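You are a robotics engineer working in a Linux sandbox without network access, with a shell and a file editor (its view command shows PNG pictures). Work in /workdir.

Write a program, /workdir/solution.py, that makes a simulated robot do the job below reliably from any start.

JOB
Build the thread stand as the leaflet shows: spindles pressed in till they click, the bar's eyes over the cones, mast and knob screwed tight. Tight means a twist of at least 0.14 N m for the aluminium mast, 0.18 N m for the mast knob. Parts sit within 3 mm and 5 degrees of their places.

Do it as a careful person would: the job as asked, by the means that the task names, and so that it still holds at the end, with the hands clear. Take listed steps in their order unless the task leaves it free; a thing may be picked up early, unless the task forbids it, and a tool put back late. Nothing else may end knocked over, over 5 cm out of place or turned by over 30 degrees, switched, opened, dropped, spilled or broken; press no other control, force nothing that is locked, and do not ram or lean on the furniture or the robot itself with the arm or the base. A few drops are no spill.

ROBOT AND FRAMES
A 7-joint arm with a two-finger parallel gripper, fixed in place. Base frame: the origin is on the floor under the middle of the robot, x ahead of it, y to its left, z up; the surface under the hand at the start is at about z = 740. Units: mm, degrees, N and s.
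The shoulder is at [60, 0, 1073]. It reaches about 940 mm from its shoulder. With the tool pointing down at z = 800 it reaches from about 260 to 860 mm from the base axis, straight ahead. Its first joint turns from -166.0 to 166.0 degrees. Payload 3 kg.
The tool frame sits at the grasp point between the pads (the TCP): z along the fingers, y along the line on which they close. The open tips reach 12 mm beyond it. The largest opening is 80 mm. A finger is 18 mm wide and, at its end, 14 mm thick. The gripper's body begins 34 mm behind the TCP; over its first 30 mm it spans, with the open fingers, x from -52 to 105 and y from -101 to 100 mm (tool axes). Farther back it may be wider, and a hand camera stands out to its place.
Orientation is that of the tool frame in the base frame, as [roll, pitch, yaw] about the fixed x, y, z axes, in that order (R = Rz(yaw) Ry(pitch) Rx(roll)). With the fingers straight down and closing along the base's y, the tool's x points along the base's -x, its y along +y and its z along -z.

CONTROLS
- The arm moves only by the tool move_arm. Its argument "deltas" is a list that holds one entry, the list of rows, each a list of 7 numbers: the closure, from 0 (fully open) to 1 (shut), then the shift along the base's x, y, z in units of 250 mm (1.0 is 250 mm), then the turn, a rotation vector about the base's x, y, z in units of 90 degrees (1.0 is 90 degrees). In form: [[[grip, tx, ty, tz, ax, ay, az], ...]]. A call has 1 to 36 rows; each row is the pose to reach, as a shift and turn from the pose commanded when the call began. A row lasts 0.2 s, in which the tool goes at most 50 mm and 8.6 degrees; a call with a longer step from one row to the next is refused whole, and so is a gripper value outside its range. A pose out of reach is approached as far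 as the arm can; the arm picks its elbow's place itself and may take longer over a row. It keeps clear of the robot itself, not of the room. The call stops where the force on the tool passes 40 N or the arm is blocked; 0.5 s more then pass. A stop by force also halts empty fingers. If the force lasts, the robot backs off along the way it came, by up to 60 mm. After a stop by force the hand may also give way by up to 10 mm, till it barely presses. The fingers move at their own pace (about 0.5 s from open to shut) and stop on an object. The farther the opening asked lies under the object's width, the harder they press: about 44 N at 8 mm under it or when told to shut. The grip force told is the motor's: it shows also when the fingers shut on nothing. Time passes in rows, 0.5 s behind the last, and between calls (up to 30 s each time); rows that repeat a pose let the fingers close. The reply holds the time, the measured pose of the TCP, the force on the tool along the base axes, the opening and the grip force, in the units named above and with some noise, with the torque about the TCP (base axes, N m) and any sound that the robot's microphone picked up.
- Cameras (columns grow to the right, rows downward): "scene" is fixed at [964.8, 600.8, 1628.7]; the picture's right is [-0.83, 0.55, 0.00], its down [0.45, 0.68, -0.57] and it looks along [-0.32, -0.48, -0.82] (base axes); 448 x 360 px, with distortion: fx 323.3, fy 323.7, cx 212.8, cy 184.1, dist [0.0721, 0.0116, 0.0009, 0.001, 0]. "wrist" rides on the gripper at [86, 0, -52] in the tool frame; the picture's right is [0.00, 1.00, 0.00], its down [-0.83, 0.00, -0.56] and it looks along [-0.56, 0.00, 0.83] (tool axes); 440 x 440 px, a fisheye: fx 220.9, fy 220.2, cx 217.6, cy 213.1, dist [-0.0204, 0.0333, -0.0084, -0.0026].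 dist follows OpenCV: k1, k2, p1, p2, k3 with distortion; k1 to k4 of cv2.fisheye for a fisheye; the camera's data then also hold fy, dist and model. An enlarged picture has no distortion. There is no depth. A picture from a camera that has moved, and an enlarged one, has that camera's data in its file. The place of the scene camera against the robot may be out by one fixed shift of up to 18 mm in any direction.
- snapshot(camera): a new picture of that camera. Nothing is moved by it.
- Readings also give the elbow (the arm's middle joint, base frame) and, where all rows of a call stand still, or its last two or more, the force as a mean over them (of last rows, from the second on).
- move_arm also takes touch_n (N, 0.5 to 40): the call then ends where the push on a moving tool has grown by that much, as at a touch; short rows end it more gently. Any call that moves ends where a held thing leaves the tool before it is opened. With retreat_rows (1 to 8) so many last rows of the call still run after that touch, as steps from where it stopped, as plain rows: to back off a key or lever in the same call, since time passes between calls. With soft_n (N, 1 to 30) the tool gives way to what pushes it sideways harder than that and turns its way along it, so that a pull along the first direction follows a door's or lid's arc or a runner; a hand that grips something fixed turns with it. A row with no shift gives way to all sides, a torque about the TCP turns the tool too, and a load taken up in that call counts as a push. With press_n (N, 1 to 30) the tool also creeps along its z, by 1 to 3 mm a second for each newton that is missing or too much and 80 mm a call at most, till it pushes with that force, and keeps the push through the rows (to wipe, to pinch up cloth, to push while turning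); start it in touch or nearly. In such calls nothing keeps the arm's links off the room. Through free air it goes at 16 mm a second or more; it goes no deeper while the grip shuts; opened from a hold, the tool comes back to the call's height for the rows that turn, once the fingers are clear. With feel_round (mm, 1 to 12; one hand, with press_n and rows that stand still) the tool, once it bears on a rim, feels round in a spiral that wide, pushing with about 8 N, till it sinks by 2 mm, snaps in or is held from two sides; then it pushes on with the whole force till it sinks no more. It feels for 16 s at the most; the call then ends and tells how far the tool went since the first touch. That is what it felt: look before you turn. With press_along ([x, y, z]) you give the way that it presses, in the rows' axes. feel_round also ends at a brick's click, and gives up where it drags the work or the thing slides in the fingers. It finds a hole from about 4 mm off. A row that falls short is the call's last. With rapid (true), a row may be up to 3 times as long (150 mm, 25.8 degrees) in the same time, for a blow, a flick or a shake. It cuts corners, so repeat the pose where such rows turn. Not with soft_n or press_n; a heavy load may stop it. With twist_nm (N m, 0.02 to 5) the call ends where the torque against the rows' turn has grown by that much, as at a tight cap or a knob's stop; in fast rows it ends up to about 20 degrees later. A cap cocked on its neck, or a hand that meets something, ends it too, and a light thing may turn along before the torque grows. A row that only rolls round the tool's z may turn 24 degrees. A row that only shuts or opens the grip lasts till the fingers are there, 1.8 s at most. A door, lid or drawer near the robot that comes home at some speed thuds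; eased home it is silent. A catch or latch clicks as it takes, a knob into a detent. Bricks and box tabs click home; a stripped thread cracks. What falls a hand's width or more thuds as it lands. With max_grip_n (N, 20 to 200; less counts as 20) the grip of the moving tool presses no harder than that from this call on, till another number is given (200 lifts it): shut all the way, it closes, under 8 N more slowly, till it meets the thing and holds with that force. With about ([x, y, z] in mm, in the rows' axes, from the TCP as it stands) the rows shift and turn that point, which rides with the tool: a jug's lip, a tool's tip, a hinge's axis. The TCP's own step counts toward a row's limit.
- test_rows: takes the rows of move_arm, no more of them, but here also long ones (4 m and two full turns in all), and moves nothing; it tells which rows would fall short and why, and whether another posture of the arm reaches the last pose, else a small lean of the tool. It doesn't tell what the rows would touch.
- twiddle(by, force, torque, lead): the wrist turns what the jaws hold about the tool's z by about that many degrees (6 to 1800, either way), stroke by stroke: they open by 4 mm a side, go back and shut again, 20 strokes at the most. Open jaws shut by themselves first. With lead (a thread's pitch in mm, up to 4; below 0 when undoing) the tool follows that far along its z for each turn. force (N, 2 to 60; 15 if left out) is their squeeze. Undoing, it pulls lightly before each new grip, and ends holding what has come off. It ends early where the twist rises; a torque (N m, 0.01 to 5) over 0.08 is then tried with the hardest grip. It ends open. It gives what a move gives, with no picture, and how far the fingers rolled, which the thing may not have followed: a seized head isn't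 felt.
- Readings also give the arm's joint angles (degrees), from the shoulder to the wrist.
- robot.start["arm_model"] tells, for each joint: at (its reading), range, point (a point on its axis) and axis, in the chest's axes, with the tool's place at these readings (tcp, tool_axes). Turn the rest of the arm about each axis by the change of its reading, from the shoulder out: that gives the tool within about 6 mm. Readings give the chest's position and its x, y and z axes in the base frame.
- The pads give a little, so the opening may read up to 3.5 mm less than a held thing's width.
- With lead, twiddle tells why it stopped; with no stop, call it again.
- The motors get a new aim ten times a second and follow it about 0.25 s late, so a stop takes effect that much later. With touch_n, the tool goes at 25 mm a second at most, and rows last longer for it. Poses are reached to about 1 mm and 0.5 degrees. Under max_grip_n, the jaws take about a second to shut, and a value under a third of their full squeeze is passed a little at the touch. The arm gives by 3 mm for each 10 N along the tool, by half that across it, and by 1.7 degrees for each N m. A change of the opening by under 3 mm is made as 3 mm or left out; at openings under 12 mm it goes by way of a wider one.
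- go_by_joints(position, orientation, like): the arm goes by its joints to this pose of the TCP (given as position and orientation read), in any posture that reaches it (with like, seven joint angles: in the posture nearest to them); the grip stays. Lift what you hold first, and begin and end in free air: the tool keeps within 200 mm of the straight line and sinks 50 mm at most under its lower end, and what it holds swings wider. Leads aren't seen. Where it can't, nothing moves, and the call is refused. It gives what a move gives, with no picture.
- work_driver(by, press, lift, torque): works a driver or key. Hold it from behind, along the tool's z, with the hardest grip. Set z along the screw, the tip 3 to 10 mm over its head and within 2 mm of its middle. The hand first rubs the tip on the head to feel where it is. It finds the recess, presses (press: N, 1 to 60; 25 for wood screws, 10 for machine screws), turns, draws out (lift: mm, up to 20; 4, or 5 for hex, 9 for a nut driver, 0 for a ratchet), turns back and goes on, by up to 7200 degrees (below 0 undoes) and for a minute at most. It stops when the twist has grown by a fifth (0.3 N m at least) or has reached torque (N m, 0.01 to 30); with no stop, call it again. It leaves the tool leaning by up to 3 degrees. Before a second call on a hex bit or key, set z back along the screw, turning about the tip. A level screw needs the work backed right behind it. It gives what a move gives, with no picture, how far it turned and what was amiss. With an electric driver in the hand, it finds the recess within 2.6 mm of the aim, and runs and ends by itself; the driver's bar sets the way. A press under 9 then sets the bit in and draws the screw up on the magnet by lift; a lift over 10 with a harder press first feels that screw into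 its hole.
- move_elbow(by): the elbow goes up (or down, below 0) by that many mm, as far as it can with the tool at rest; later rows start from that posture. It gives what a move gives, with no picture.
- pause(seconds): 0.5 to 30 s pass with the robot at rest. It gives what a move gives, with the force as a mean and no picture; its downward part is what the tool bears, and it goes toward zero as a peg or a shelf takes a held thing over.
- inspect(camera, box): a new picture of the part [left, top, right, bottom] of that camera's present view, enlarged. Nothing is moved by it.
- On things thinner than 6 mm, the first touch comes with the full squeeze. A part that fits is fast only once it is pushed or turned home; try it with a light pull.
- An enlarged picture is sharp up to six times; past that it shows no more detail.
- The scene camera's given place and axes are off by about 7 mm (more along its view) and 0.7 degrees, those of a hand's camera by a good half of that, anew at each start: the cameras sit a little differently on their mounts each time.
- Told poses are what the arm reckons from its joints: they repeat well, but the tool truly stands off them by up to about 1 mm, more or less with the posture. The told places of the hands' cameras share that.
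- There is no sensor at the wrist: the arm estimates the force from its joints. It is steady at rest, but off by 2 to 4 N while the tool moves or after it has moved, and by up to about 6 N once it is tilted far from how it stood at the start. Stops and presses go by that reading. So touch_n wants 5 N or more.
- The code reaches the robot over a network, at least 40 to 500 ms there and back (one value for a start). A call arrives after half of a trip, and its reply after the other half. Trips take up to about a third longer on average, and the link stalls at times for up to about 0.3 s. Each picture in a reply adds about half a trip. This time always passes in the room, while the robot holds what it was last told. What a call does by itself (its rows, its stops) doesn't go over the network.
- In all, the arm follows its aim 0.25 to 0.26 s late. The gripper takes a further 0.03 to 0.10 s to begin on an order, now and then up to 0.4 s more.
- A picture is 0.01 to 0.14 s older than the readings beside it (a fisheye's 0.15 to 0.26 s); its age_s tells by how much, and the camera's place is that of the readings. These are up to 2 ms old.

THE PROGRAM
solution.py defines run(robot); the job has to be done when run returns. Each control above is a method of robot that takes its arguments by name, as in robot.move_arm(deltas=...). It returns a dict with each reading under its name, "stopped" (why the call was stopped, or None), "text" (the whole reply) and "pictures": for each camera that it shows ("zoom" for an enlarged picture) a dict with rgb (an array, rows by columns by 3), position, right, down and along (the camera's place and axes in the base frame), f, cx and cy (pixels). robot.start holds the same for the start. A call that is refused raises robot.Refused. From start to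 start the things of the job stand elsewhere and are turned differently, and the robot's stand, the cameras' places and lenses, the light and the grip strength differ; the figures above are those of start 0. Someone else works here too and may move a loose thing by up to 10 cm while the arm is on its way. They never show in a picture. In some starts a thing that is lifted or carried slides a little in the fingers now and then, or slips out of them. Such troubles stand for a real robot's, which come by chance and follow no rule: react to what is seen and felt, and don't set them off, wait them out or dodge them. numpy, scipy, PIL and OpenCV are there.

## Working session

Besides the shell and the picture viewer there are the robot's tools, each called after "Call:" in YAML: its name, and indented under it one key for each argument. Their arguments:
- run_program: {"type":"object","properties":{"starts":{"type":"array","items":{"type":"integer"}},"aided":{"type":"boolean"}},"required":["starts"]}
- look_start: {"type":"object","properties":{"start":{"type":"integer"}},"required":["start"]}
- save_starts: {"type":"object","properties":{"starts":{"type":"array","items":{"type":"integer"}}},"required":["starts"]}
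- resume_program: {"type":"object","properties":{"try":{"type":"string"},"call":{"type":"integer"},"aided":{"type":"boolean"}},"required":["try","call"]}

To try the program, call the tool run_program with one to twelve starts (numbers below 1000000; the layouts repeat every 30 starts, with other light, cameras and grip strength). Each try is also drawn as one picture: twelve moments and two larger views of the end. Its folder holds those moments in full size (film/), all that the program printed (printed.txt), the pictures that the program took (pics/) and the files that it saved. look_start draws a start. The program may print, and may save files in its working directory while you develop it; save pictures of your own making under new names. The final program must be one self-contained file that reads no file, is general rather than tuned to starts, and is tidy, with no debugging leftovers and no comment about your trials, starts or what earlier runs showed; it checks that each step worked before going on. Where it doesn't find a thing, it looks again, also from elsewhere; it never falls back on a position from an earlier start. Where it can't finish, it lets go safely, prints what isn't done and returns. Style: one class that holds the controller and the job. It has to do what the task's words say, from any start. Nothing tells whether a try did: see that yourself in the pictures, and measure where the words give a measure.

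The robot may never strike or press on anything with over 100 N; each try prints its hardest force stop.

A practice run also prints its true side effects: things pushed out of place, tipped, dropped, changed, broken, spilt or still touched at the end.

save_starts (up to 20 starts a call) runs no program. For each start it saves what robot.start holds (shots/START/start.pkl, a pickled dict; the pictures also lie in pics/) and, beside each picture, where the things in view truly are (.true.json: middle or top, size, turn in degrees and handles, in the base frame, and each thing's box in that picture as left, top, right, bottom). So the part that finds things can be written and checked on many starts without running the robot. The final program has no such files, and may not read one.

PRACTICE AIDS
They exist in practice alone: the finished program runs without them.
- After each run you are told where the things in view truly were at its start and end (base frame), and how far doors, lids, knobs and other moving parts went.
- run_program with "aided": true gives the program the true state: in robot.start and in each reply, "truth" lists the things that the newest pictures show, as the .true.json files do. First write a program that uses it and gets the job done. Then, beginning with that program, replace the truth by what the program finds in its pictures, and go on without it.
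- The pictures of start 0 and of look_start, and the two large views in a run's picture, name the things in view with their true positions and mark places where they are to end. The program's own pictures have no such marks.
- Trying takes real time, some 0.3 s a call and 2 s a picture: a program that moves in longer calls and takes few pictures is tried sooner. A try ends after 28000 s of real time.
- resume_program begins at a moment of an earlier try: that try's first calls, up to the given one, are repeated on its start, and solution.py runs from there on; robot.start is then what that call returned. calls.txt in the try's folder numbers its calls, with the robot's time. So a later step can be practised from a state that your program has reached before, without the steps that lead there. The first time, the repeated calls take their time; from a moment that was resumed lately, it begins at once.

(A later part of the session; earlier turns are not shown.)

```bash
cd /workdir && cat src/a_head.py src/b_motion.py src/c_camera.py
```

```text
"""Builds the thread stand in the leaflet's order: spindles, mast, holders, cones, bar, knob.

Lengths are in mm, angles in degrees, poses are 4 x 4 matrices in the base frame. A thing's own
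frame has its origin in the middle of its underside and z pointing to its top.
"""
import functools
import itertools
from collections import namedtuple

import cv2
import numpy as np
from scipy.sparse.csgraph import dijkstra
from scipy.spatial.transform import Rotation

UP = np.array([0.0, 0.0, 1.0])
TABLE = 740.0
BOARD = 8.0

# The foot: its x runs from the red marks to the blue ones.
SOCKET_X, SOCKET_TOP = 58.0, 30.0
# Where parts are kept on their board, the rack. The other board is the tray.
ON_RACK = {'first spindle': (-70, 45, 8), 'second spindle': (-10, 45, 8), 'mast': (62, 45, 8), 'bar': (-25, -45, 16)}
# The rack's empty mast socket holds the knob on its rim, high enough for turning it over.
CRADLE = (62, 45, 26)

# Bodies for the collision checks: rounds are (x, y, z0, z1, r0, r1), boxes (x0, x1, y0, y1, z0, z1).
ROUNDS = {
    'spindle': [(0, 0, 0, 105, 6, 6)],
    'mast': [(0, 0, 0, 20, 9, 9), (0, 0, 20, 148, 6, 6), (0, 0, 148, 174, 12, 12), (0, 0, 174, 192, 3, 3)],
    'holder': [(0, 0, 0, 3, 28, 28), (0, 0, 3, 32, 17.3, 15)],
    'cone': [(0, 0, 0, 6, 21, 21), (0, 0, 6, 99, 27, 18.7), (0, 0, 99, 105, 11.5, 11.5)],
    'knob': [(0, 0, 0, 16, 15, 15)],
    'foot': [(-58, 0, 16, 30, 13, 13), (58, 0, 16, 30, 13, 13), (0, 0, 16, 22, 12, 12), (0, 0, 22, 35, 4, 4)],
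    'rack': [(-70, 45, 8, 23, 13, 13), (-10, 45, 8, 23, 13, 13), (62, 45, 8, 28, 15.5, 15.5)],
}
BOXES = {
    'foot': [(-100, 100, -47.5, 47.5, 0, 16)],
    'bar': [(-70, 70, -10, 10, 0, 8)],
    'tray': [(-100, 100, -85, 85, 0, 8)],
    'rack': [(-100, 100, -85, 85, 0, 8), (-68, -60, -63, -27, 8, 16), (10, 18, -63, -27, 8, 16)],
}
# The leaflet is a wedge: its printed face rises from y = 0 and leans back along +y.
LEAFLET_HALF, LEAFLET_LEAN, LEAFLET_TOP, LEAFLET_DEPTH = 210.0, 153.0, 265.0, 193.0

# The hand in the tool frame, and one finger from its pad's face outward.
HAND_BOXES = [(-20, 20, -101, 101, -55, -34), (-23, 23, -101, 101, -80, -55), (-26, 26, -101, 103, -112, -80),
              (-13, 13, 44, 103, -128, -112), (-38, 38, -88, -20, -148, -111), (-52, -30, -17, 17, -84, -47),
              (76, 108, -12, 12, -84, -51), (26, 52, -5, 5, -100, -80), (52, 78, -5, 5, -89, -69)]
HAND_ROUNDS = [(0, 0, -160, -111, 45, 45), (0, 0, -111, -94, 32, 32)]
FINGER_BOXES = [(-9, 9, 0, 14, -7, 12), (-10, 10, 8, 21, -17, -7), (-11, 11, 11, 27, -34, -17)]
# About how far the hand moves for a degree of each joint.
JOINT_LEVERS = np.array([16.0, 16, 10, 10, 5, 5, 5])
CAMERA_AT = np.array([86.0, 0.0, -52.0])
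CAMERA_ALONG = np.array([-0.5629, 0.0, 0.8265])

# Colours as ranges of log(red / green), log(blue / green) and log(brightness / the picture's median).
COLOURS = {
    'red': (0.45, 9, -0.5, 0.4, -9, 9), 'blue': (-9, 0.1, 0.3, 9, -9, 9), 'yellow': (-0.1, 0.33, -9, -0.55, -9, 9),
    'orange': (0.37, 1.1, -9, -0.55, -9, 9), 'wood': (-0.02, 0.45, -1.0, -0.08, -0.6, 9),
    'white': (-0.06, 0.17, -0.2, 0.12, -0.05, 9), 'iron': (-0.03, 0.4, -0.3, 0.25, -9, 0.1),
    'metal': (-0.2, 0.3, -0.5, 0.2, -9, 9), 'mat': (-0.4, -0.02, -0.35, 0.1, -9, 9),
}
# What shows of a turned part: rings (z, r), flanks (z0, r0, z1, r1) and belts of colour (z, r, colour).
TURNED = {
    'spindle': ([(105, 5), (104, 6), (1, 6)], [(2, 6, 103, 6)], [(z, 6, 'wood') for z in (25, 50, 75, 100)]),
    'mast': ([(191.3, 2), (174, 12), (151, 12), (18, 9), (0, 9)],
             [(1, 9, 17, 9), (22, 6, 146, 6), (151, 12, 173, 12), (176, 3, 189, 3)],
             [(60, 6, 'metal'), (120, 6, 'metal'), (160, 12, 'metal')]),
    'holder': ([(31.1, 6.5), (32, 13.5), (3, 28), (0.5, 28), (0, 6.5)], [(4, 17.3, 30, 15)],
               [(32, 11, 'white'), (3, 23, 'white'), (0, 20, 'white'), (18, 16, 'white')]),
    'cone': ([(105, 11.5), (105, 10), (98.5, 17.5), (96, 18.7), (7.7, 26.9), (0, 20.8)],
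             [(9, 26.9, 95, 18.8), (100, 11.8, 105, 11.5)],
             [(15, 26.4, None), (40, 24, None), (65, 22, None), (90, 19.6, None)]),
    'knob': ([(16, 12.1), (12, 14.7), (0, 14.7), (0, 3)], [(1, 14.9, 11, 14.9)],
             [(16, 8, 'orange'), (6, 15, 'orange'), (0, 10, 'orange')]),
}
# How a thing may rest, as (tilt of its z, height of its middle), and the slack of its pose about that.
RESTS = {
    'spindle': [(0, 52.5), (90, 6)], 'mast': [(0, 96), (89, 11)], 'holder': [(0, 16), (115, 19), (180, 16)],
    'cone': [(0, 52.5), (95, 22.5), (180, 52.5)], 'knob': [(0, 8), (90, 15), (180, 8)], 'bar': [(0, 4)],
    'foot': [(0, 17.5)], 'tray': [(0, 4)], 'leaflet': [(0, LEAFLET_TOP / 2)],
}
FOUND, SEEN_IN_HAND = 0.27, 0.12
FLAT_SLACK = np.array([5.0, 5, 0, 0, 0, 3])
FREE_SLACK = np.array([4.0, 4, 4, 8, 8, 8])
HELD_SLACK = np.array([0.15, 0.4, 0.5, 0.1, 0.4, 0.1])
SWINGS = 7 * np.sinh(np.arange(-70, 71) * 0.04)

# The steps in the leaflet's order, each with the place of its part on the foot.
SEATS = {
    'first spindle': (-SOCKET_X, 0, 16), 'second spindle': (SOCKET_X, 0, 16), 'mast': (0, 0, 22),
    'first holder': (-SOCKET_X, 0, 30), 'second holder': (SOCKET_X, 0, 30),
    'red cone': (-SOCKET_X, 0, 33), 'blue cone': (SOCKET_X, 0, 33), 'bar': (0, 0, 197), 'knob': (0, 0, 205),
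}
# How a part is handled: the points (x, z) to take it at; then, as heights over its seat, where it enters,
# where it is surely in and where the hand stops; last, the play of the fit.
Handling = namedtuple('Handling', 'points entry inside low play')
HANDLING = {
    'spindle': Handling([(0, 85), (0, 78), (0, 55), (8, 64), (10.5, 64)], 14, 7, 1.3, 1.8),
    'mast': Handling([(0, 168), (0, 160), (0, 120), (4, 120), (6, 120), (4, 160)], 13, 8.5, 5, 1.4),
    'holder': Handling([(0, 28), (0, 32), (0, 22), (0, 12)], 91, 75, 37, 1.8),
    'cone': Handling([(0, 86), (0, 77), (0, 62), (0, 46), (0, 30), (0, 17)], 88, 15, 0, 3.5),
    'bar': Handling([(0, 13.5), (0, 15), (24, 13.5), (-24, 13.5), (48, 14), (-48, 14)], 17, 9, 0, 1.1),
    'knob': Handling([(0, 15), (0, 17.5), (0, 10), (0, 1), (0, -2)], 9, 7.9, 6.5, 1.1),
}
# A part's pose in the tool frame when it was gripped, and the way down in that frame.
Pick = namedtuple('Pick', 'in_hand down')
GRIP_TILTS = (0, 12, 24, 36, 48, 60, 75, 90, 115, 135, 155)
BAR_ROLLS = (0, 8, -8, 15, -15)
# The twist that counts as tight (N m), and the thread's pitch.
THREADS = {'mast': (0.14, 1.25), 'knob': (0.18, 1.0)}
HOVER = 25.0


def unit(v):
    v = np.asarray(v, float)
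    return v / (np.linalg.norm(v, axis=-1, keepdims=True) + 1e-12)


def turn(vector):
    """Rotation matrices for rotation vectors in degrees."""
    vector = np.asarray(vector, float)
    return Rotation.from_rotvec(vector.reshape(-1, 3), degrees=True).as_matrix().reshape(vector.shape + (3,))


def turn_vector(matrix):
    return Rotation.from_matrix(matrix.reshape(-1, 3, 3)).as_rotvec(degrees=True).reshape(matrix.shape[:-1])


def pose(place=(0, 0, 0), axes=np.eye(3)):
    place, axes = np.asarray(place, float), np.asarray(axes, float)
    out = np.zeros(np.broadcast_shapes(place.shape[:-1], axes.shape[:-2]) + (4, 4))
    out[..., :3, :3], out[..., :3, 3], out[..., 3, 3] = axes, place, 1.0
    return out


def shifted(poses, by):
    return pose(poses[..., :3, 3] + by, poses[..., :3, :3])


def on_table(where):
    return shifted(where, (TABLE - where[2, 3]) * UP)


def apply(poses, points):
    return np.asarray(points, float) @ np.swapaxes(poses[..., :3, :3], -1, -2) + poses[..., None, :3, 3]


def yawed(yaw):
    return turn(np.multiply.outer(yaw, UP))


def tool_axes(yaw, tilt=0.0):
    """The tool pointing down with its x at this yaw, then tilted so that the camera's side rises."""
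    return yawed(yaw) @ turn(np.multiply.outer(tilt, [0.0, -1.0, 0.0])) @ np.diag([1.0, -1.0, -1.0])


def swing(start, end):
    """The shortest rotation vector that takes one direction to another."""
    across = np.cross(start, end)
    angle = np.degrees(np.arctan2(np.linalg.norm(across, axis=-1), np.sum(start * end, axis=-1)))
    return unit(across) * angle[..., None]


def angle_between(a, b):
    return np.degrees(np.arccos(np.clip(np.sum(unit(a) * unit(b), axis=-1), -1, 1)))


def between(a, b, part):
    """Poses that lie these parts of the way from a to b."""
    part = np.asarray(part, float)[..., None]
    return pose(a[:3, 3] + part * (b - a)[:3, 3], turn(part * turn_vector(b[:3, :3] @ a[:3, :3].T)) @ a[:3, :3])


def near(a, b, distance, angle):
    return (np.linalg.norm(a[:3, 3] - b[:3, 3]) < distance
            and np.linalg.norm(turn_vector(a[:3, :3] @ b[:3, :3].T)) < angle)


def skin(boxes=(), rounds=(), gap=8.0):
    """Points on the surface of these bodies."""
    def spread(a, b):
        return np.linspace(a, b, max(2, int(np.ceil(abs(b - a) / gap)) + 1))
    points = []
    for box in boxes:
        grid = np.array(list(itertools.product(*(spread(*box[i:i + 2]) for i in (0, 2, 4)))))
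        points.append(grid[(np.isclose(grid, box[0::2]) | np.isclose(grid, box[1::2])).any(axis=1)])
    for x, y, z0, z1, r0, r1 in rounds:
        around = np.linspace(0, 2 * np.pi, max(8, int(2 * np.pi * r0 / gap)), endpoint=False)
        for z in spread(z0, z1):
            r = np.interp(z, (z0, z1), (r0, r1))
            points.append(np.c_[x + r * np.cos(around), y + r * np.sin(around), np.full(len(around), z)])
    return np.vstack(points)


def grouped(points, splits=6):
    """The points halved again and again into groups of near ones."""
    groups = np.resize(points, (1, -(-len(points) // 2 ** splits) * 2 ** splits, 3))
    for _ in range(splits):
        widest = np.ptp(groups, axis=1).argmax(axis=1)
        order = np.argsort(groups[np.arange(len(groups)), :, widest], axis=1)
        groups = np.take_along_axis(groups, order[..., None], axis=1).reshape(2 * len(groups), -1, 3)
    return groups


def distance_to(kind, points):
    """Signed distance from points in a thing's own frame to its body."""
    def outside(*gaps):
        return np.sqrt(sum(np.maximum(g, 0) ** 2 for g in gaps)) + np.minimum(np.maximum.reduce(gaps), 0)
    x, y, z = np.moveaxis(points, -1, 0)
    if kind == 'leaflet':
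        face = (z * LEAFLET_LEAN - y * LEAFLET_TOP) / np.hypot(LEAFLET_LEAN, LEAFLET_TOP)
        return outside(np.abs(x) - LEAFLET_HALF, np.maximum.reduce([face, z - LEAFLET_TOP, y - LEAFLET_DEPTH])) - 4
    gaps = [outside(np.maximum(x0 - x, x - x1), np.maximum(y0 - y, y - y1), np.maximum(z0 - z, z - z1))
            for x0, x1, y0, y1, z0, z1 in BOXES.get(kind, ())]
    gaps += [outside(np.hypot(x - cx, y - cy) - np.interp(z, (z0, z1), (r0, r1)), np.maximum(z0 - z, z - z1))
             for cx, cy, z0, z1, r0, r1 in ROUNDS.get(kind, ())]
    return np.minimum.reduce(gaps)


def ring(x, y, z, radius, count=16):
    around = np.linspace(0, 2 * np.pi, count, endpoint=False)
    cos, sin, zero = np.cos(around), np.sin(around), np.zeros(count)
    return np.c_[x + radius * cos, y + radius * sin, z + zero, -sin, cos, zero]


def stroke(start, end, gap=6.0):
    """Points and directions along a straight edge."""
    way = np.subtract(end, start)
    count = max(2, int(np.linalg.norm(way) / gap))
    return np.c_[start + np.outer((np.arange(count) + 0.5) / count, way), np.tile(unit(way), (count, 1))]


def oblong(x, y, z, half_x, half_y, gap=6.0, corner=0.0):
    edges = [stroke((x - half_x + corner, y + s * half_y, z), (x + half_x - corner, y + s * half_y, z), gap) for s in (-1, 1)]
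    edges += [stroke((x + s * half_x, y - half_y + corner, z), (x + s * half_x, y + half_y - corner, z), gap) for s in (-1, 1)]
    return np.vstack(edges)


def flat_look(kind):
    """The edges (points and directions) and the colour spots of a thing that is not turned."""
    def spots(xs, ys, z, colour):
        return [((x, y, z), colour) for x in xs for y in ys]
    if kind == 'foot':
        edges = [oblong(x, y, 16, 14, 4, 3.0) for x in (-SOCKET_X, SOCKET_X) for y in (-36, 36)]
        edges += [oblong(0, 0, 13, 100, 47.5, 9.0, 27)]
        edges += [ring(x, 0, SOCKET_TOP, r, 12) for x in (-SOCKET_X, SOCKET_X) for r in (13, 6.5)]
        colours = spots((-66, -50), (-36, 36), 16, 'red') + spots((50, 66), (-36, 36), 16, 'blue')
        colours += spots((-85, -28, 28, 85), (-18, 18), 16, 'iron')
    elif kind == 'bar':
        edges = [oblong(0, 0, 8, 70, 10, 4.0), ring(0, 0, 8, 3.5)]
        edges += [ring(x, 0, 8, r, 12) for x in (-SOCKET_X, SOCKET_X) for r in (4, 6)]
        colours = spots((-45, -30, -15, 15, 30, 45), (-4, 4), 8, 'yellow')
    elif kind == 'leaflet':
        corners = [[(x, 0, 1), (x, LEAFLET_LEAN, LEAFLET_TOP)] for x in (-LEAFLET_HALF, LEAFLET_HALF)]
        edges = [stroke(*side, 10.0) for side in corners] + [stroke(*side, 10.0) for side in zip(*corners)]
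        colours = [spot for part in (0.03, 0.25, 0.5, 0.75, 0.97) for spot in
                   spots((-200, -140, -60, 60, 140, 200), [part * LEAFLET_LEAN], part * LEAFLET_TOP, 'white')]
    else:
        edges = [oblong(0, 0, BOARD, 100, 85, 9.0)]
        colours = spots((-90, -35, 30, 90), (-76, -10, 20, 76), BOARD, 'wood')
    return np.vstack(edges), colours


def turned_look(kind, eye):
    """The same for a turned part, seen from an eye in the plane of its x and z."""
    rings, flanks, belts = TURNED[kind]
    edges = [ring(0, 0, z, r, int(12 + r)) for z, r in rings]
    for z0, r0, z1, r1 in flanks:
        cos = np.clip((r0 + (r1 - r0) / (z1 - z0) * (eye[2] - z0)) / eye[0], -1, 1)
        for sin in np.sqrt(1 - cos ** 2) * np.array([-1, 1]):
            edge = stroke((r0 * cos, r0 * sin, z0), (r1 * cos, r1 * sin, z1), 4.0)
            edges.append(edge * (1, 1, 1, *[sin != 0] * 3))
    return np.vstack(edges), [(point[:3], colour) for z, r, colour in belts for point in ring(0, 0, z, r, 7)]


def bearing_of(vector):
    return np.degrees(np.arctan2(vector[..., 1], vector[..., 0]))


def kind_of(name):
    return name.split()[-1]


class Setback(Exception):
    """A step did not work as planned; it may be tried again."""


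class ThreadStandBuilder:

    def __init__(self, robot):
        self.robot = robot
        self.reading = robot.start
        self.aim = self.tool
        self.heard = ''
        model = robot.start['arm_model']
        chest = pose(robot.start['chest position'], np.array(robot.start['chest axes']).T)
        self.joint_zero = np.array(model['at'], float)
        self.joint_range = np.array(model['range'], float)
        self.joint_points = apply(chest, model['point'])
        self.joint_axes = unit(np.array(model['axis']) @ chest[:3, :3].T)
        self.tool_zero = chest @ pose(model['tcp'], Rotation.from_matrix(np.array(model['tool_axes']).T).as_matrix())
        self.hand_skin = skin(HAND_BOXES, HAND_ROUNDS)
        self.finger_skin = skin(FINGER_BOXES, gap=6.0)
        self.closure = float(np.clip(1 - robot.start['gripper_width'] / 80, 0, 1))
        self.camera_error = np.zeros(6)
        self.floor = TABLE + LEAFLET_TOP
        self.overviews = []
        self.first_overviews = []
< truncated lines 310-435 >
...                         for x, y, z0, z1, r, _ in ROUNDS.get(kind, ())]
        return np.min(boxes, axis=0)[0::2], np.max(boxes, axis=0)[1::2]

    def arm_balls(self, joints):
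        """Balls that enclose the arm from the elbow to the flange."""
        tools, points, directions = self.forward(joints)
        elbow, wrist, along, side = points[:, 3], points[:, 5], directions[:, 4], directions[:, 5]
        housing = [tools[:, :3, 3] - back * tools[:, :3, 2] for back in (180, 207, 235)]
        balls = [(centre, 50) for centre in housing]
        balls += [(elbow + aside * directions[:, 3], 60) for aside in (-58, -20, 20, 58)]
        balls += [((housing[1] + wrist) / 2, 56)]
        balls += [(wrist - back * along + aside * side, size) for back, aside, size in
                  ((0, 0, 58), (0, 70, 58), (60, 82, 46), (115, 80, 46), (170, 55, 54), (215, 15, 60), (260, 0, 60),
                   (305, 0, 60))]
        return np.stack([centre for centre, _ in balls], axis=1), np.array([size for _, size in balls], float)

    @staticmethod
    def skin_of(name):
        return skin(BOXES.get(kind_of(name), ()), ROUNDS.get(kind_of(name), ()))

    def width_in(self, name, in_hand, margin=0.0):
        """How wide a part is between the pads, or within a margin about them."""
        x, y, z = apply(in_hand, skin(BOXES.get(kind_of(name), ()), ROUNDS.get(kind_of(name), ()), gap=3.0)).T
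        return 2 * np.abs(y[(np.abs(x) < 9 + margin) & (np.abs(z - 3) < 9 + margin)]).max(initial=0)

    def opening_for(self, name, in_hand):
        return min(80.0, self.width_in(name, in_hand, 2.0) + 13)

    def load_points(self):
        """The held thing's surface in the tool frame."""
        return apply(self.in_hand, self.skin_of(self.held)) if self.held else None

    # ------------------------------------------------------------------ moving

    def line(self, start, end, spin=0, step=40.0, turn_step=7.5):
        """Poses from start (left out) to end; spin adds whole turns of yaw to the shorter way round."""
        (lean0, yaw0), (lean1, yaw1) = self.split(start), self.split(end)
        yaw = (yaw1 - yaw0 + 180) % 360 - 180 + 360 * spin
        shift = end[:3, 3] - start[:3, 3]
        count = max(np.linalg.norm(shift) / step, (abs(yaw) + np.linalg.norm(lean1 - lean0)) / turn_step, 1)
        part = np.linspace(0, 1, int(np.ceil(count)) + 1)[1:]
        return pose(start[:3, 3] + part[:, None] * shift,
                    turn(lean0 + part[:, None] * (lean1 - lean0)) @ tool_axes(yaw0 + part * yaw))

    def run_rows(self, poses, **options):
        """Drives the tool through these poses, easing into the last. Gives the reason if it was stopped.

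        Rows count from the pose last commanded, which is kept in self.aim and checked against the readings.
        """
        if not options:
            before = poses[-2] if len(poses) > 1 else self.aim
            poses = np.concatenate([poses[:-1], between(before, poses[-1], [0.6, 0.85, 0.95, 0.985, 1.0])])
        poses = np.concatenate([poses, poses[-1:]])
        for chunk in np.array_split(poses, 1 + len(poses) // 20):
            rows = np.c_[np.full(len(chunk), self.closure), (chunk - self.aim)[:, :3, 3] / 250,
                         turn_vector(chunk[:, :3, :3] @ self.aim[:3, :3].T) / 90]
            stopped = self.call('move_arm', deltas=[rows.tolist()], **options)['stopped']
            if stopped:
                return stopped
            self.aim = chunk[-1]
        if np.linalg.norm(self.reading['force']) < 4.5:
            self.aim = between(self.aim, self.tool, 0.25 if near(self.aim, self.tool, 1.8, 0.8) else 0.9)
        return None

    def slide(self, goal, step=15.0, **options):
        """A straight move that may end at a touch. Gives the reason if it was stopped."""
        return self.run_rows(self.line(self.aim, goal, step=step, turn_step=5.0), **options)

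    def set_opening(self, width, **options):
        self.closure = float(np.clip(1 - width / 80, 0, 1))
        return self.call('move_arm', deltas=[[[self.closure] + [0.0] * 6] * 2], **options)

    def routes(self, start, goal):
        """Corner poses of plain ways from start to goal, the low and short ones first, and the leg on which to turn."""
        low = min(start[2, 3], goal[2, 3])
        yield [start, goal], 0
        for height in (low + 30, low + 70, low + 120, low + 180, 1080, 1160, 1240):
            above = [shifted(end, UP * max(0, height - end[2, 3])) for end in (start, goal)]
            yield [start, *above, goal], 1
            for push in (70, 140) if 'leaflet' in self.things else ():
                outer = [shifted(end, -push * self.things['leaflet'][:3, 1]) for end in above]
                yield [start, above[0], *outer, above[1], goal], 2
            for pull in (70, 160):
                yield [start, *(shifted(end, -pull * unit(end[:3, 3] * (1, 1, 0))) for end in above), goal], 1

    def plain_ways(self, goal, goal_joints):
        """Rows along each of the routes, turning the way round that the last joint allows."""
        change = goal_joints - self.joints
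        shortest = (self.split(goal)[1] - self.split(self.aim)[1] + 180) % 360 - 180
        spin = int(np.round((change[0] + change[2] - change[6] - shortest) / 360))
        for corners, turning_leg in self.routes(self.aim, goal):
            yield np.concatenate([self.line(a, b, spin * (i == turning_leg), 30.0 if self.held else 45.0)
                                  for i, (a, b) in enumerate(zip(corners, corners[1:]))
                                  if i == turning_leg or not np.allclose(a, b, atol=0.01)])

    def winding_ways(self, goal, goal_joints, clear):
        """Rows along the shortest ways through a net of random postures, whose links are checked as they are needed."""
        random, count = np.random.default_rng(), 600
        spread = np.exp(random.uniform(np.log(15), np.log(200), (count, 1)))
        stops = between(self.aim, goal, np.clip(random.uniform(-0.6, 1.6, count), 0, 1))
        shifts, leans = spread * random.normal(size=(2, count, 3))
        shifts[:, 2] = np.abs(shifts[:, 2])
        stops = pose(stops[:, :3, 3] + shifts, turn(leans * (0.06, 0.06, 0.5)) @ stops[:, :3, :3])
        nodes, room = self.postures(stops)
        nodes = np.vstack([self.converge(self.joints[None], self.aim[None], 2)[0], goal_joints,
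                           nodes[room > 10][clear(stops[room > 10], nodes[room > 10], 3.0)]])
        lengths = np.abs(nodes[:, None] - nodes) @ JOINT_LEVERS
        costs, legs = lengths ** 1.2 + 60, {}
        for _ in range(400):
            distances, onward = dijkstra(costs, indices=1, return_predecessors=True)
            if np.isinf(distances[0]):
                return
            links = [(0, onward[0])]
            while links[-1][1] != 1:
                links.append((links[-1][1], onward[links[-1][1]]))
            for a, b in links:
                if (a, b) not in legs:
                    joints = np.linspace(nodes[a], nodes[b], 2 + int(lengths[a, b] / 35))[1:]
                    legs[a, b] = self.forward(joints)[0]
                    if not clear(legs[a, b], joints, 1.0).all():
                        break
            else:
                yield np.concatenate([legs[link] for link in links])
                a, b = links[random.integers(len(links))]
            costs[a, b] = costs[b, a] = np.inf

    def find_way(self, goal, winding=False):
        """Rows to the goal that keep clear of all things and of the joints' limits, or None."""
        ends, load = np.array([self.aim, goal]), self.load_points()
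        (goal_joints,), (goal_room,) = self.postures(goal[None])
        if goal_room < 0:
            return None
        end_gaps = self.clearance(ends, np.array([self.joints, goal_joints]), load=load)
        least_room = min(3, self.converge(self.joints[None], ends[:1], 1)[1][0] - 1)

        def clear(poses, joints, extra):
            away = np.linalg.norm(poses[:, None, :3, 3] - ends[:, :3, 3], axis=2)
            wanted = (end_gaps - 1.5 + slope * away + np.minimum(extra, away / 10)).min(axis=1, initial=most + extra)
            return self.clearance(poses, joints, load=load) >= wanted

        def passable(rows):
            fine = np.concatenate([self.line(a, b, step=12.0, turn_step=4.0) for a, b in zip([self.aim, *rows], rows)])
            if not clear(fine, None, 0.0).all():
                return False
            joints = [self.joints[None]]
            for row in rows:
                after, room = self.converge(joints[-1], row[None], 2)
                if room[0] < least_room:
                    return False
                joints.append(after)
            return clear(rows, np.vstack(joints[1:]), -3.0).all()
        for most, slope in ((20, 0.05), (8, 0)):
            ways = self.winding_ways(goal, goal_joints, clear) if winding else self.plain_ways(goal, goal_joints)
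            for rows in filter(passable, itertools.islice(ways, 40)):
                return rows
        return None

    def lift_elbow(self, swivel=8.0):
        """Brings the elbow back to the top if it has swung aside by more than this."""
        if abs(self.joints[2]) > swivel:
            self.call('move_elbow', by=150)

    def travel(self, goal):
        """Takes the tool to a pose in free air."""
        for swivel, winding in ((30, False), (8, True), (0, True)):
            self.lift_elbow(swivel)
            rows = self.find_way(goal, winding)
            if rows is not None:
                return self.follow(rows)
        raise Setback('no clear way')

    def follow(self, rows):
        stopped = self.run_rows(rows)
        if stopped:
            raise Setback(f'stopped on the way: {stopped}')

    # ------------------------------------------------------------------ pictures

    def view_of(self, picture, wrist):
        view = {key: picture[key] for key in ('f', 'cx', 'cy')}
        view.update(rgb=np.asarray(picture['rgb']), eye=np.array(picture['position'], float),
                    axes=unit([picture[key] for key in ('right', 'down', 'along')]),
                    fy=picture.get('fy', picture['f']), model=picture.get('model'), dist=picture.get('dist'),
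                    tool=self.tool if wrist else None, opening=self.opening, load=self.load_points(), maps={})
        return view

    def snapshot(self, camera='wrist'):
        return self.view_of(self.call('snapshot', camera=camera)['pictures'][camera], camera == 'wrist')

    def close_up(self, place, size, camera='wrist'):
        """An enlarged picture that shows about `size` mm around a place."""
        lens = self.lenses[camera]
        if camera == 'wrist':
            moved = self.tool @ np.linalg.inv(lens['tool'])
            lens = dict(lens, eye=apply(moved, [lens['eye']])[0], axes=lens['axes'] @ moved[:3, :3].T, tool=self.tool)
        middle, distance = self.project(lens, np.asarray(place, float))
        height, width = lens['rgb'].shape[:2]
        half = np.clip(np.arctan(size / 2 / distance) * lens['f'], 36, 140)
        middle = np.clip(middle, half, np.array([width, height]) - half)
        box = [int(round(v)) for v in (*(middle - half), *(middle + half))]
        return self.view_of(self.call('inspect', camera=camera, box=box)['pictures']['zoom'], camera == 'wrist')

    def true_camera(self, view, error=None):
        """A view's eye and axes, with the hand camera's mounting error taken out."""
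        if view['tool'] is None:
            return view['eye'], view['axes']
        error, tool = self.camera_error if error is None else error, view['tool'][:3, :3]
        return view['eye'] + tool @ error[:3], view['axes'] @ turn(tool @ error[3:]).T

    def project(self, view, points, error=None):
        """Pixels of points, and their distances from the camera."""
        eye, axes = self.true_camera(view, error)
        x, y, z = np.moveaxis((points - eye) @ axes.T, -1, 0)
        off_axis, k = np.hypot(x, y) + 1e-9, view['dist']
        if view['model'] == 'fisheye':
            angle = np.minimum(np.arctan2(off_axis, z), 1.5)
            scale = angle * np.polyval([*k[::-1], 1], angle ** 2) / off_axis
        else:
            scale = 1 / np.maximum(z, 0.2 * off_axis)
            if view['model']:
                scale = scale * np.polyval([k[4], k[1], k[0], 1], np.minimum((off_axis * scale) ** 2, 1.5))
        pixels = np.stack([view['f'] * x * scale + view['cx'], view['fy'] * y * scale + view['cy']], axis=-1)
        return pixels, np.hypot(off_axis, z)

    def hidden(self, points, eye, bodies, depth=1.0):
        """Which points lie behind one of these (kind, pose) bodies, seen from the eye(s)."""
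        reach = np.linalg.norm(eye - points, axis=-1, keepdims=True)
        steps = np.minimum(np.r_[2:20:2, 20:100:4, 100:340:8], reach - 25)
        rays = points[..., None, :] + steps[..., None] * ((eye - points) / reach)[..., None, :]
        covered = np.zeros(rays.shape[:-1], bool)
        for kind, where in bodies:
            local = (rays - where[:3, 3]) @ where[:3, :3]
            low, high = self.bounds(kind)
            near = ((local > low) & (local < high)).all(axis=-1)
            if near.any():
                covered[near] |= distance_to(kind, local[near]) < -depth
        return covered.any(axis=-1)

    def bodies(self, *but):
        return [(kind_of(name), where) for name, where in self.around().items() if name not in but]

    def go_to_view(self, place, name=None, others=(), distance=230.0, tilts=(0, 17, 34), yaw_apart=0):
        """Aims the hand camera at a place, from a side that adds to the other views."""
        grid = np.array(list(itertools.product(np.arange(0, 360, 15.0), tilts, (1.0, 1.25, 1.6))))
        axes = tool_axes(grid[:, 0], grid[:, 1])
        eyes = place - (distance * grid[:, 2:]) * (axes @ CAMERA_ALONG)
        goals = pose(eyes - axes @ CAMERA_AT, axes)
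        joints, room = self.postures(goals)
        merit = -np.abs(joints - self.joints).sum(axis=1) / 100 - 4 * grid[:, 2]
        if name in SEATS:
            merit -= grid[:, 1] / 15
        for view in others:
            merit += np.minimum(angle_between(view['eye'] - place, eyes - place), 42) / 6
            merit += np.minimum(angle_between(view['tool'][:3, 0] * (1, 1, 0), axes[..., 0] * (1, 1, 0)), yaw_apart) / 10
        around = place + skin(rounds=[(0, 0, 0, 8, 14, 14)], gap=12.0)
        good = np.flatnonzero(room > 8)
        good = good[self.clearance(goals[good], joints[good], load=self.load_points()) > 22]
        merit[good] -= 12 * self.hidden(around[None], eyes[good, None], self.bodies(name)).mean(axis=1)
        good = good[np.argsort(-merit[good])]
        for best, winding in [(best, False) for best in good[:12]] + [(best, True) for best in good[:3]]:
            rows = self.find_way(goals[best], winding)
            if rows is not None:
                return self.follow(rows)
        raise Setback('no place to look from')
```

```bash
cd /workdir && sed -n 270,290p src/a_head.py; sed -n 1,152p src/b_motion.py
```

```text
        cos = np.clip((r0 + (r1 - r0) / (z1 - z0) * (eye[2] - z0)) / eye[0], -1, 1)
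        for sin in np.sqrt(1 - cos ** 2) * np.array([-1, 1]):
            edge = stroke((r0 * cos, r0 * sin, z0), (r1 * cos, r1 * sin, z1), 4.0)
            edges.append(edge * (1, 1, 1, *[sin != 0] * 3))
    return np.vstack(edges), [(point[:3], colour) for z, r, colour in belts for point in ring(0, 0, z, r, 7)]


def bearing_of(vector):
    return np.degrees(np.arctan2(vector[..., 1], vector[..., 0]))


def kind_of(name):
    return name.split()[-1]


class Setback(Exception):
    """A step did not work as planned; it may be tried again."""


class ThreadStandBuilder:

    def __init__(self, robot):
        self.robot = robot
        self.reading = robot.start
        self.aim = self.tool
        self.heard = ''
        model = robot.start['arm_model']
        chest = pose(robot.start['chest position'], np.array(robot.start['chest axes']).T)
        self.joint_zero = np.array(model['at'], float)
        self.joint_range = np.array(model['range'], float)
        self.joint_points = apply(chest, model['point'])
        self.joint_axes = unit(np.array(model['axis']) @ chest[:3, :3].T)
        self.tool_zero = chest @ pose(model['tcp'], Rotation.from_matrix(np.array(model['tool_axes']).T).as_matrix())
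        self.hand_skin = skin(HAND_BOXES, HAND_ROUNDS)
        self.finger_skin = skin(FINGER_BOXES, gap=6.0)
        self.closure = float(np.clip(1 - robot.start['gripper_width'] / 80, 0, 1))
        self.camera_error = np.zeros(6)
        self.floor = TABLE + LEAFLET_TOP
        self.overviews = []
        self.first_overviews = []
        self.ruled_out = []
        self.calibrated = False
        self.looks = {}
        self.things = {}
        self.held = None
        self.in_hand = None
        self.picked = None
        self.misses = 0
        self.built = []
        self.lenses = {camera: self.view_of(picture, camera == 'wrist')
                       for camera, picture in robot.start['pictures'].items()}

    # ------------------------------------------------------------------ readings

    def call(self, control, **arguments):
        reply = getattr(self.robot, control)(**arguments)
        if 'position' in reply:
            self.reading = reply
        self.heard += ' '.join(line for line in reply['text'].splitlines() if line.startswith('heard'))
        if self.held:
            self.things[self.held] = self.tool @ self.in_hand
        if control == 'twiddle':
            self.closure = float(np.clip(1 - self.opening / 80, 0, 1))
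        if control == 'twiddle' or reply.get('stopped') or 'press_n' in arguments:
            self.aim = self.tool
        return reply

    @property
    def tool(self):
        axes = Rotation.from_euler('xyz', self.reading['orientation'], degrees=True).as_matrix()
        return pose(self.reading['position'], axes)

    @property
    def joints(self):
        return np.array(self.reading['joint angles'], float)

    @property
    def opening(self):
        return self.reading['gripper_width']

    # ------------------------------------------------------------------ kinematics

    def forward(self, joints):
        """The tool's poses and the joints' points and axes, for rows of joint angles."""
        angles = np.radians(joints - self.joint_zero)
        axes, shift = np.tile(np.eye(3), (len(joints), 1, 1)), np.zeros((len(joints), 3))
        points, directions = np.empty((2, len(joints), 7, 3))
        for i, (point, (x, y, z)) in enumerate(zip(self.joint_points, self.joint_axes)):
            points[:, i], directions[:, i] = axes @ point + shift, axes @ (x, y, z)
            cross, angle = np.array([[0, -z, y], [z, 0, -x], [-y, x, 0]]), angles[:, i, None, None]
            axes = axes @ (np.eye(3) + np.sin(angle) * cross + (1 - np.cos(angle)) * (cross @ cross))
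            shift = points[:, i] - axes @ point
        return pose(shift, axes) @ self.tool_zero, points, directions

    def converge(self, joints, goals, rounds, elbow_up=False):
        """Takes the least joint motion toward the goals, as the arm does. Gives joints and their room."""
        for _ in range(rounds + 1):
            tools, points, directions = self.forward(joints)
            miss = np.c_[(goals[:, :3, 3] - tools[:, :3, 3]) / 1000,
                         np.radians(turn_vector(goals[:, :3, :3] @ np.swapaxes(tools[:, :3, :3], 1, 2)))]
            slopes = np.concatenate([np.cross(directions, tools[:, None, :3, 3] - points) / 1000, directions], axis=2)
            if elbow_up:
                slopes[:, 2] = 0
            normal = np.swapaxes(slopes, 1, 2) @ slopes + 1e-4 * np.eye(6)
            step = np.degrees(slopes @ np.linalg.solve(normal, miss[..., None]))[..., 0]
            joints = joints + step / np.maximum(1, np.abs(step).max(axis=1, keepdims=True) / 30)
        if elbow_up:
            joints[:, 6] = (joints[:, 6] - self.joint_range[6].mean() + 180) % 360 + self.joint_range[6].mean() - 180
        room = np.minimum(joints - self.joint_range[:, 0], self.joint_range[:, 1] - joints).min(axis=1)
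        stretched, folded = joints[:, 3] - 36, 145 - joints[:, 5]
        return joints, np.where(np.abs(miss).max(axis=1) < 0.002, np.minimum.reduce([room, stretched, folded]), -90)

    def postures(self, goals):
        """Elbow-up joint angles for tool poses, with the degrees left to the nearest limit."""
        wrists = goals[:, :3, 3] - 200 * goals[:, :3, 2] - self.joint_points[0]
        bearing = bearing_of(wrists)
        seeds = np.tile([0.0, 20, 0, 100, 0, 60, 0], (len(goals), 1))
        seeds[:, 0], seeds[:, 6] = bearing, bearing + 180 - self.split(goals)[1]
        return self.converge(self.converge(seeds, goals, 10, elbow_up=True)[0], goals, 3)

    @staticmethod
    def split(poses):
        """A tool's orientation as the swing of its z from straight down, and the yaw before that swing."""
        lean = swing(-UP, poses[..., :3, 2])
        level = np.swapaxes(turn(lean), -1, -2) @ poses[..., :3, :3]
        return lean, bearing_of(level[..., 0])

    # ------------------------------------------------------------------ clearance

    def around(self):
        """The things that are not in the hand."""
        return {name: where for name, where in self.things.items() if name != self.held}

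    def clearance(self, tools, joints=None, opening=None, load=None, things=None, cap=30.0):
        """For each tool pose, the gap from hand, load (points in the tool frame) and arm to all around."""
        finger = self.finger_skin + (0, (self.opening if opening is None else opening) / 2, 0)
        own = np.vstack([self.hand_skin, finger, finger * (1, -1, 1)] + ([] if load is None else [load]))
        groups = grouped(own)
        middles = groups.mean(axis=1)
        centres, radii = apply(tools, middles), np.linalg.norm(groups - middles[:, None], axis=2).max(axis=1)
        gaps = np.minimum(cap, (tools[:, 2, :3] @ own.T).min(axis=1) + tools[:, 2, 3] - self.floor)
        if joints is not None:
            balls, sizes = self.arm_balls(joints)
            gaps = np.minimum(gaps, (balls[..., 2] - sizes).min(axis=1) - self.floor)
            centres, radii = np.concatenate([centres, balls], axis=1), np.r_[radii, sizes]
        for name, where in (self.around() if things is None else things).items():
            kind, back = kind_of(name), np.linalg.inv(where)
            low, high = self.bounds(kind)
            local = apply(back, centres)
            outside = np.maximum.reduce(np.moveaxis(np.maximum(low - local, local - high), -1, 0))
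            rows, columns = np.nonzero(outside < radii + gaps[:, None])
            if not len(rows):
                continue
            apart, hand = distance_to(kind, local[rows, columns]) - radii[columns], columns < len(groups)
            hand &= apart < gaps[rows]
            apart[hand] = distance_to(kind, apply(back @ tools[rows[hand]], groups[columns[hand]])).min(axis=1)
            np.minimum.at(gaps, rows, apart)
        return gaps

    @staticmethod
    @functools.cache
    def bounds(kind):
        if kind == 'leaflet':
            return np.array([-LEAFLET_HALF, 0, 0]) - 8, np.array([LEAFLET_HALF, LEAFLET_DEPTH, LEAFLET_TOP]) + 8
        boxes = list(BOXES.get(kind, ())) + [(x - r, x + r, y - r, y + r, z0, z1)
                                             for x, y, z0, z1, r, _ in ROUNDS.get(kind, ())]
        return np.min(boxes, axis=0)[0::2], np.max(boxes, axis=0)[1::2]

    def arm_balls(self, joints):
```

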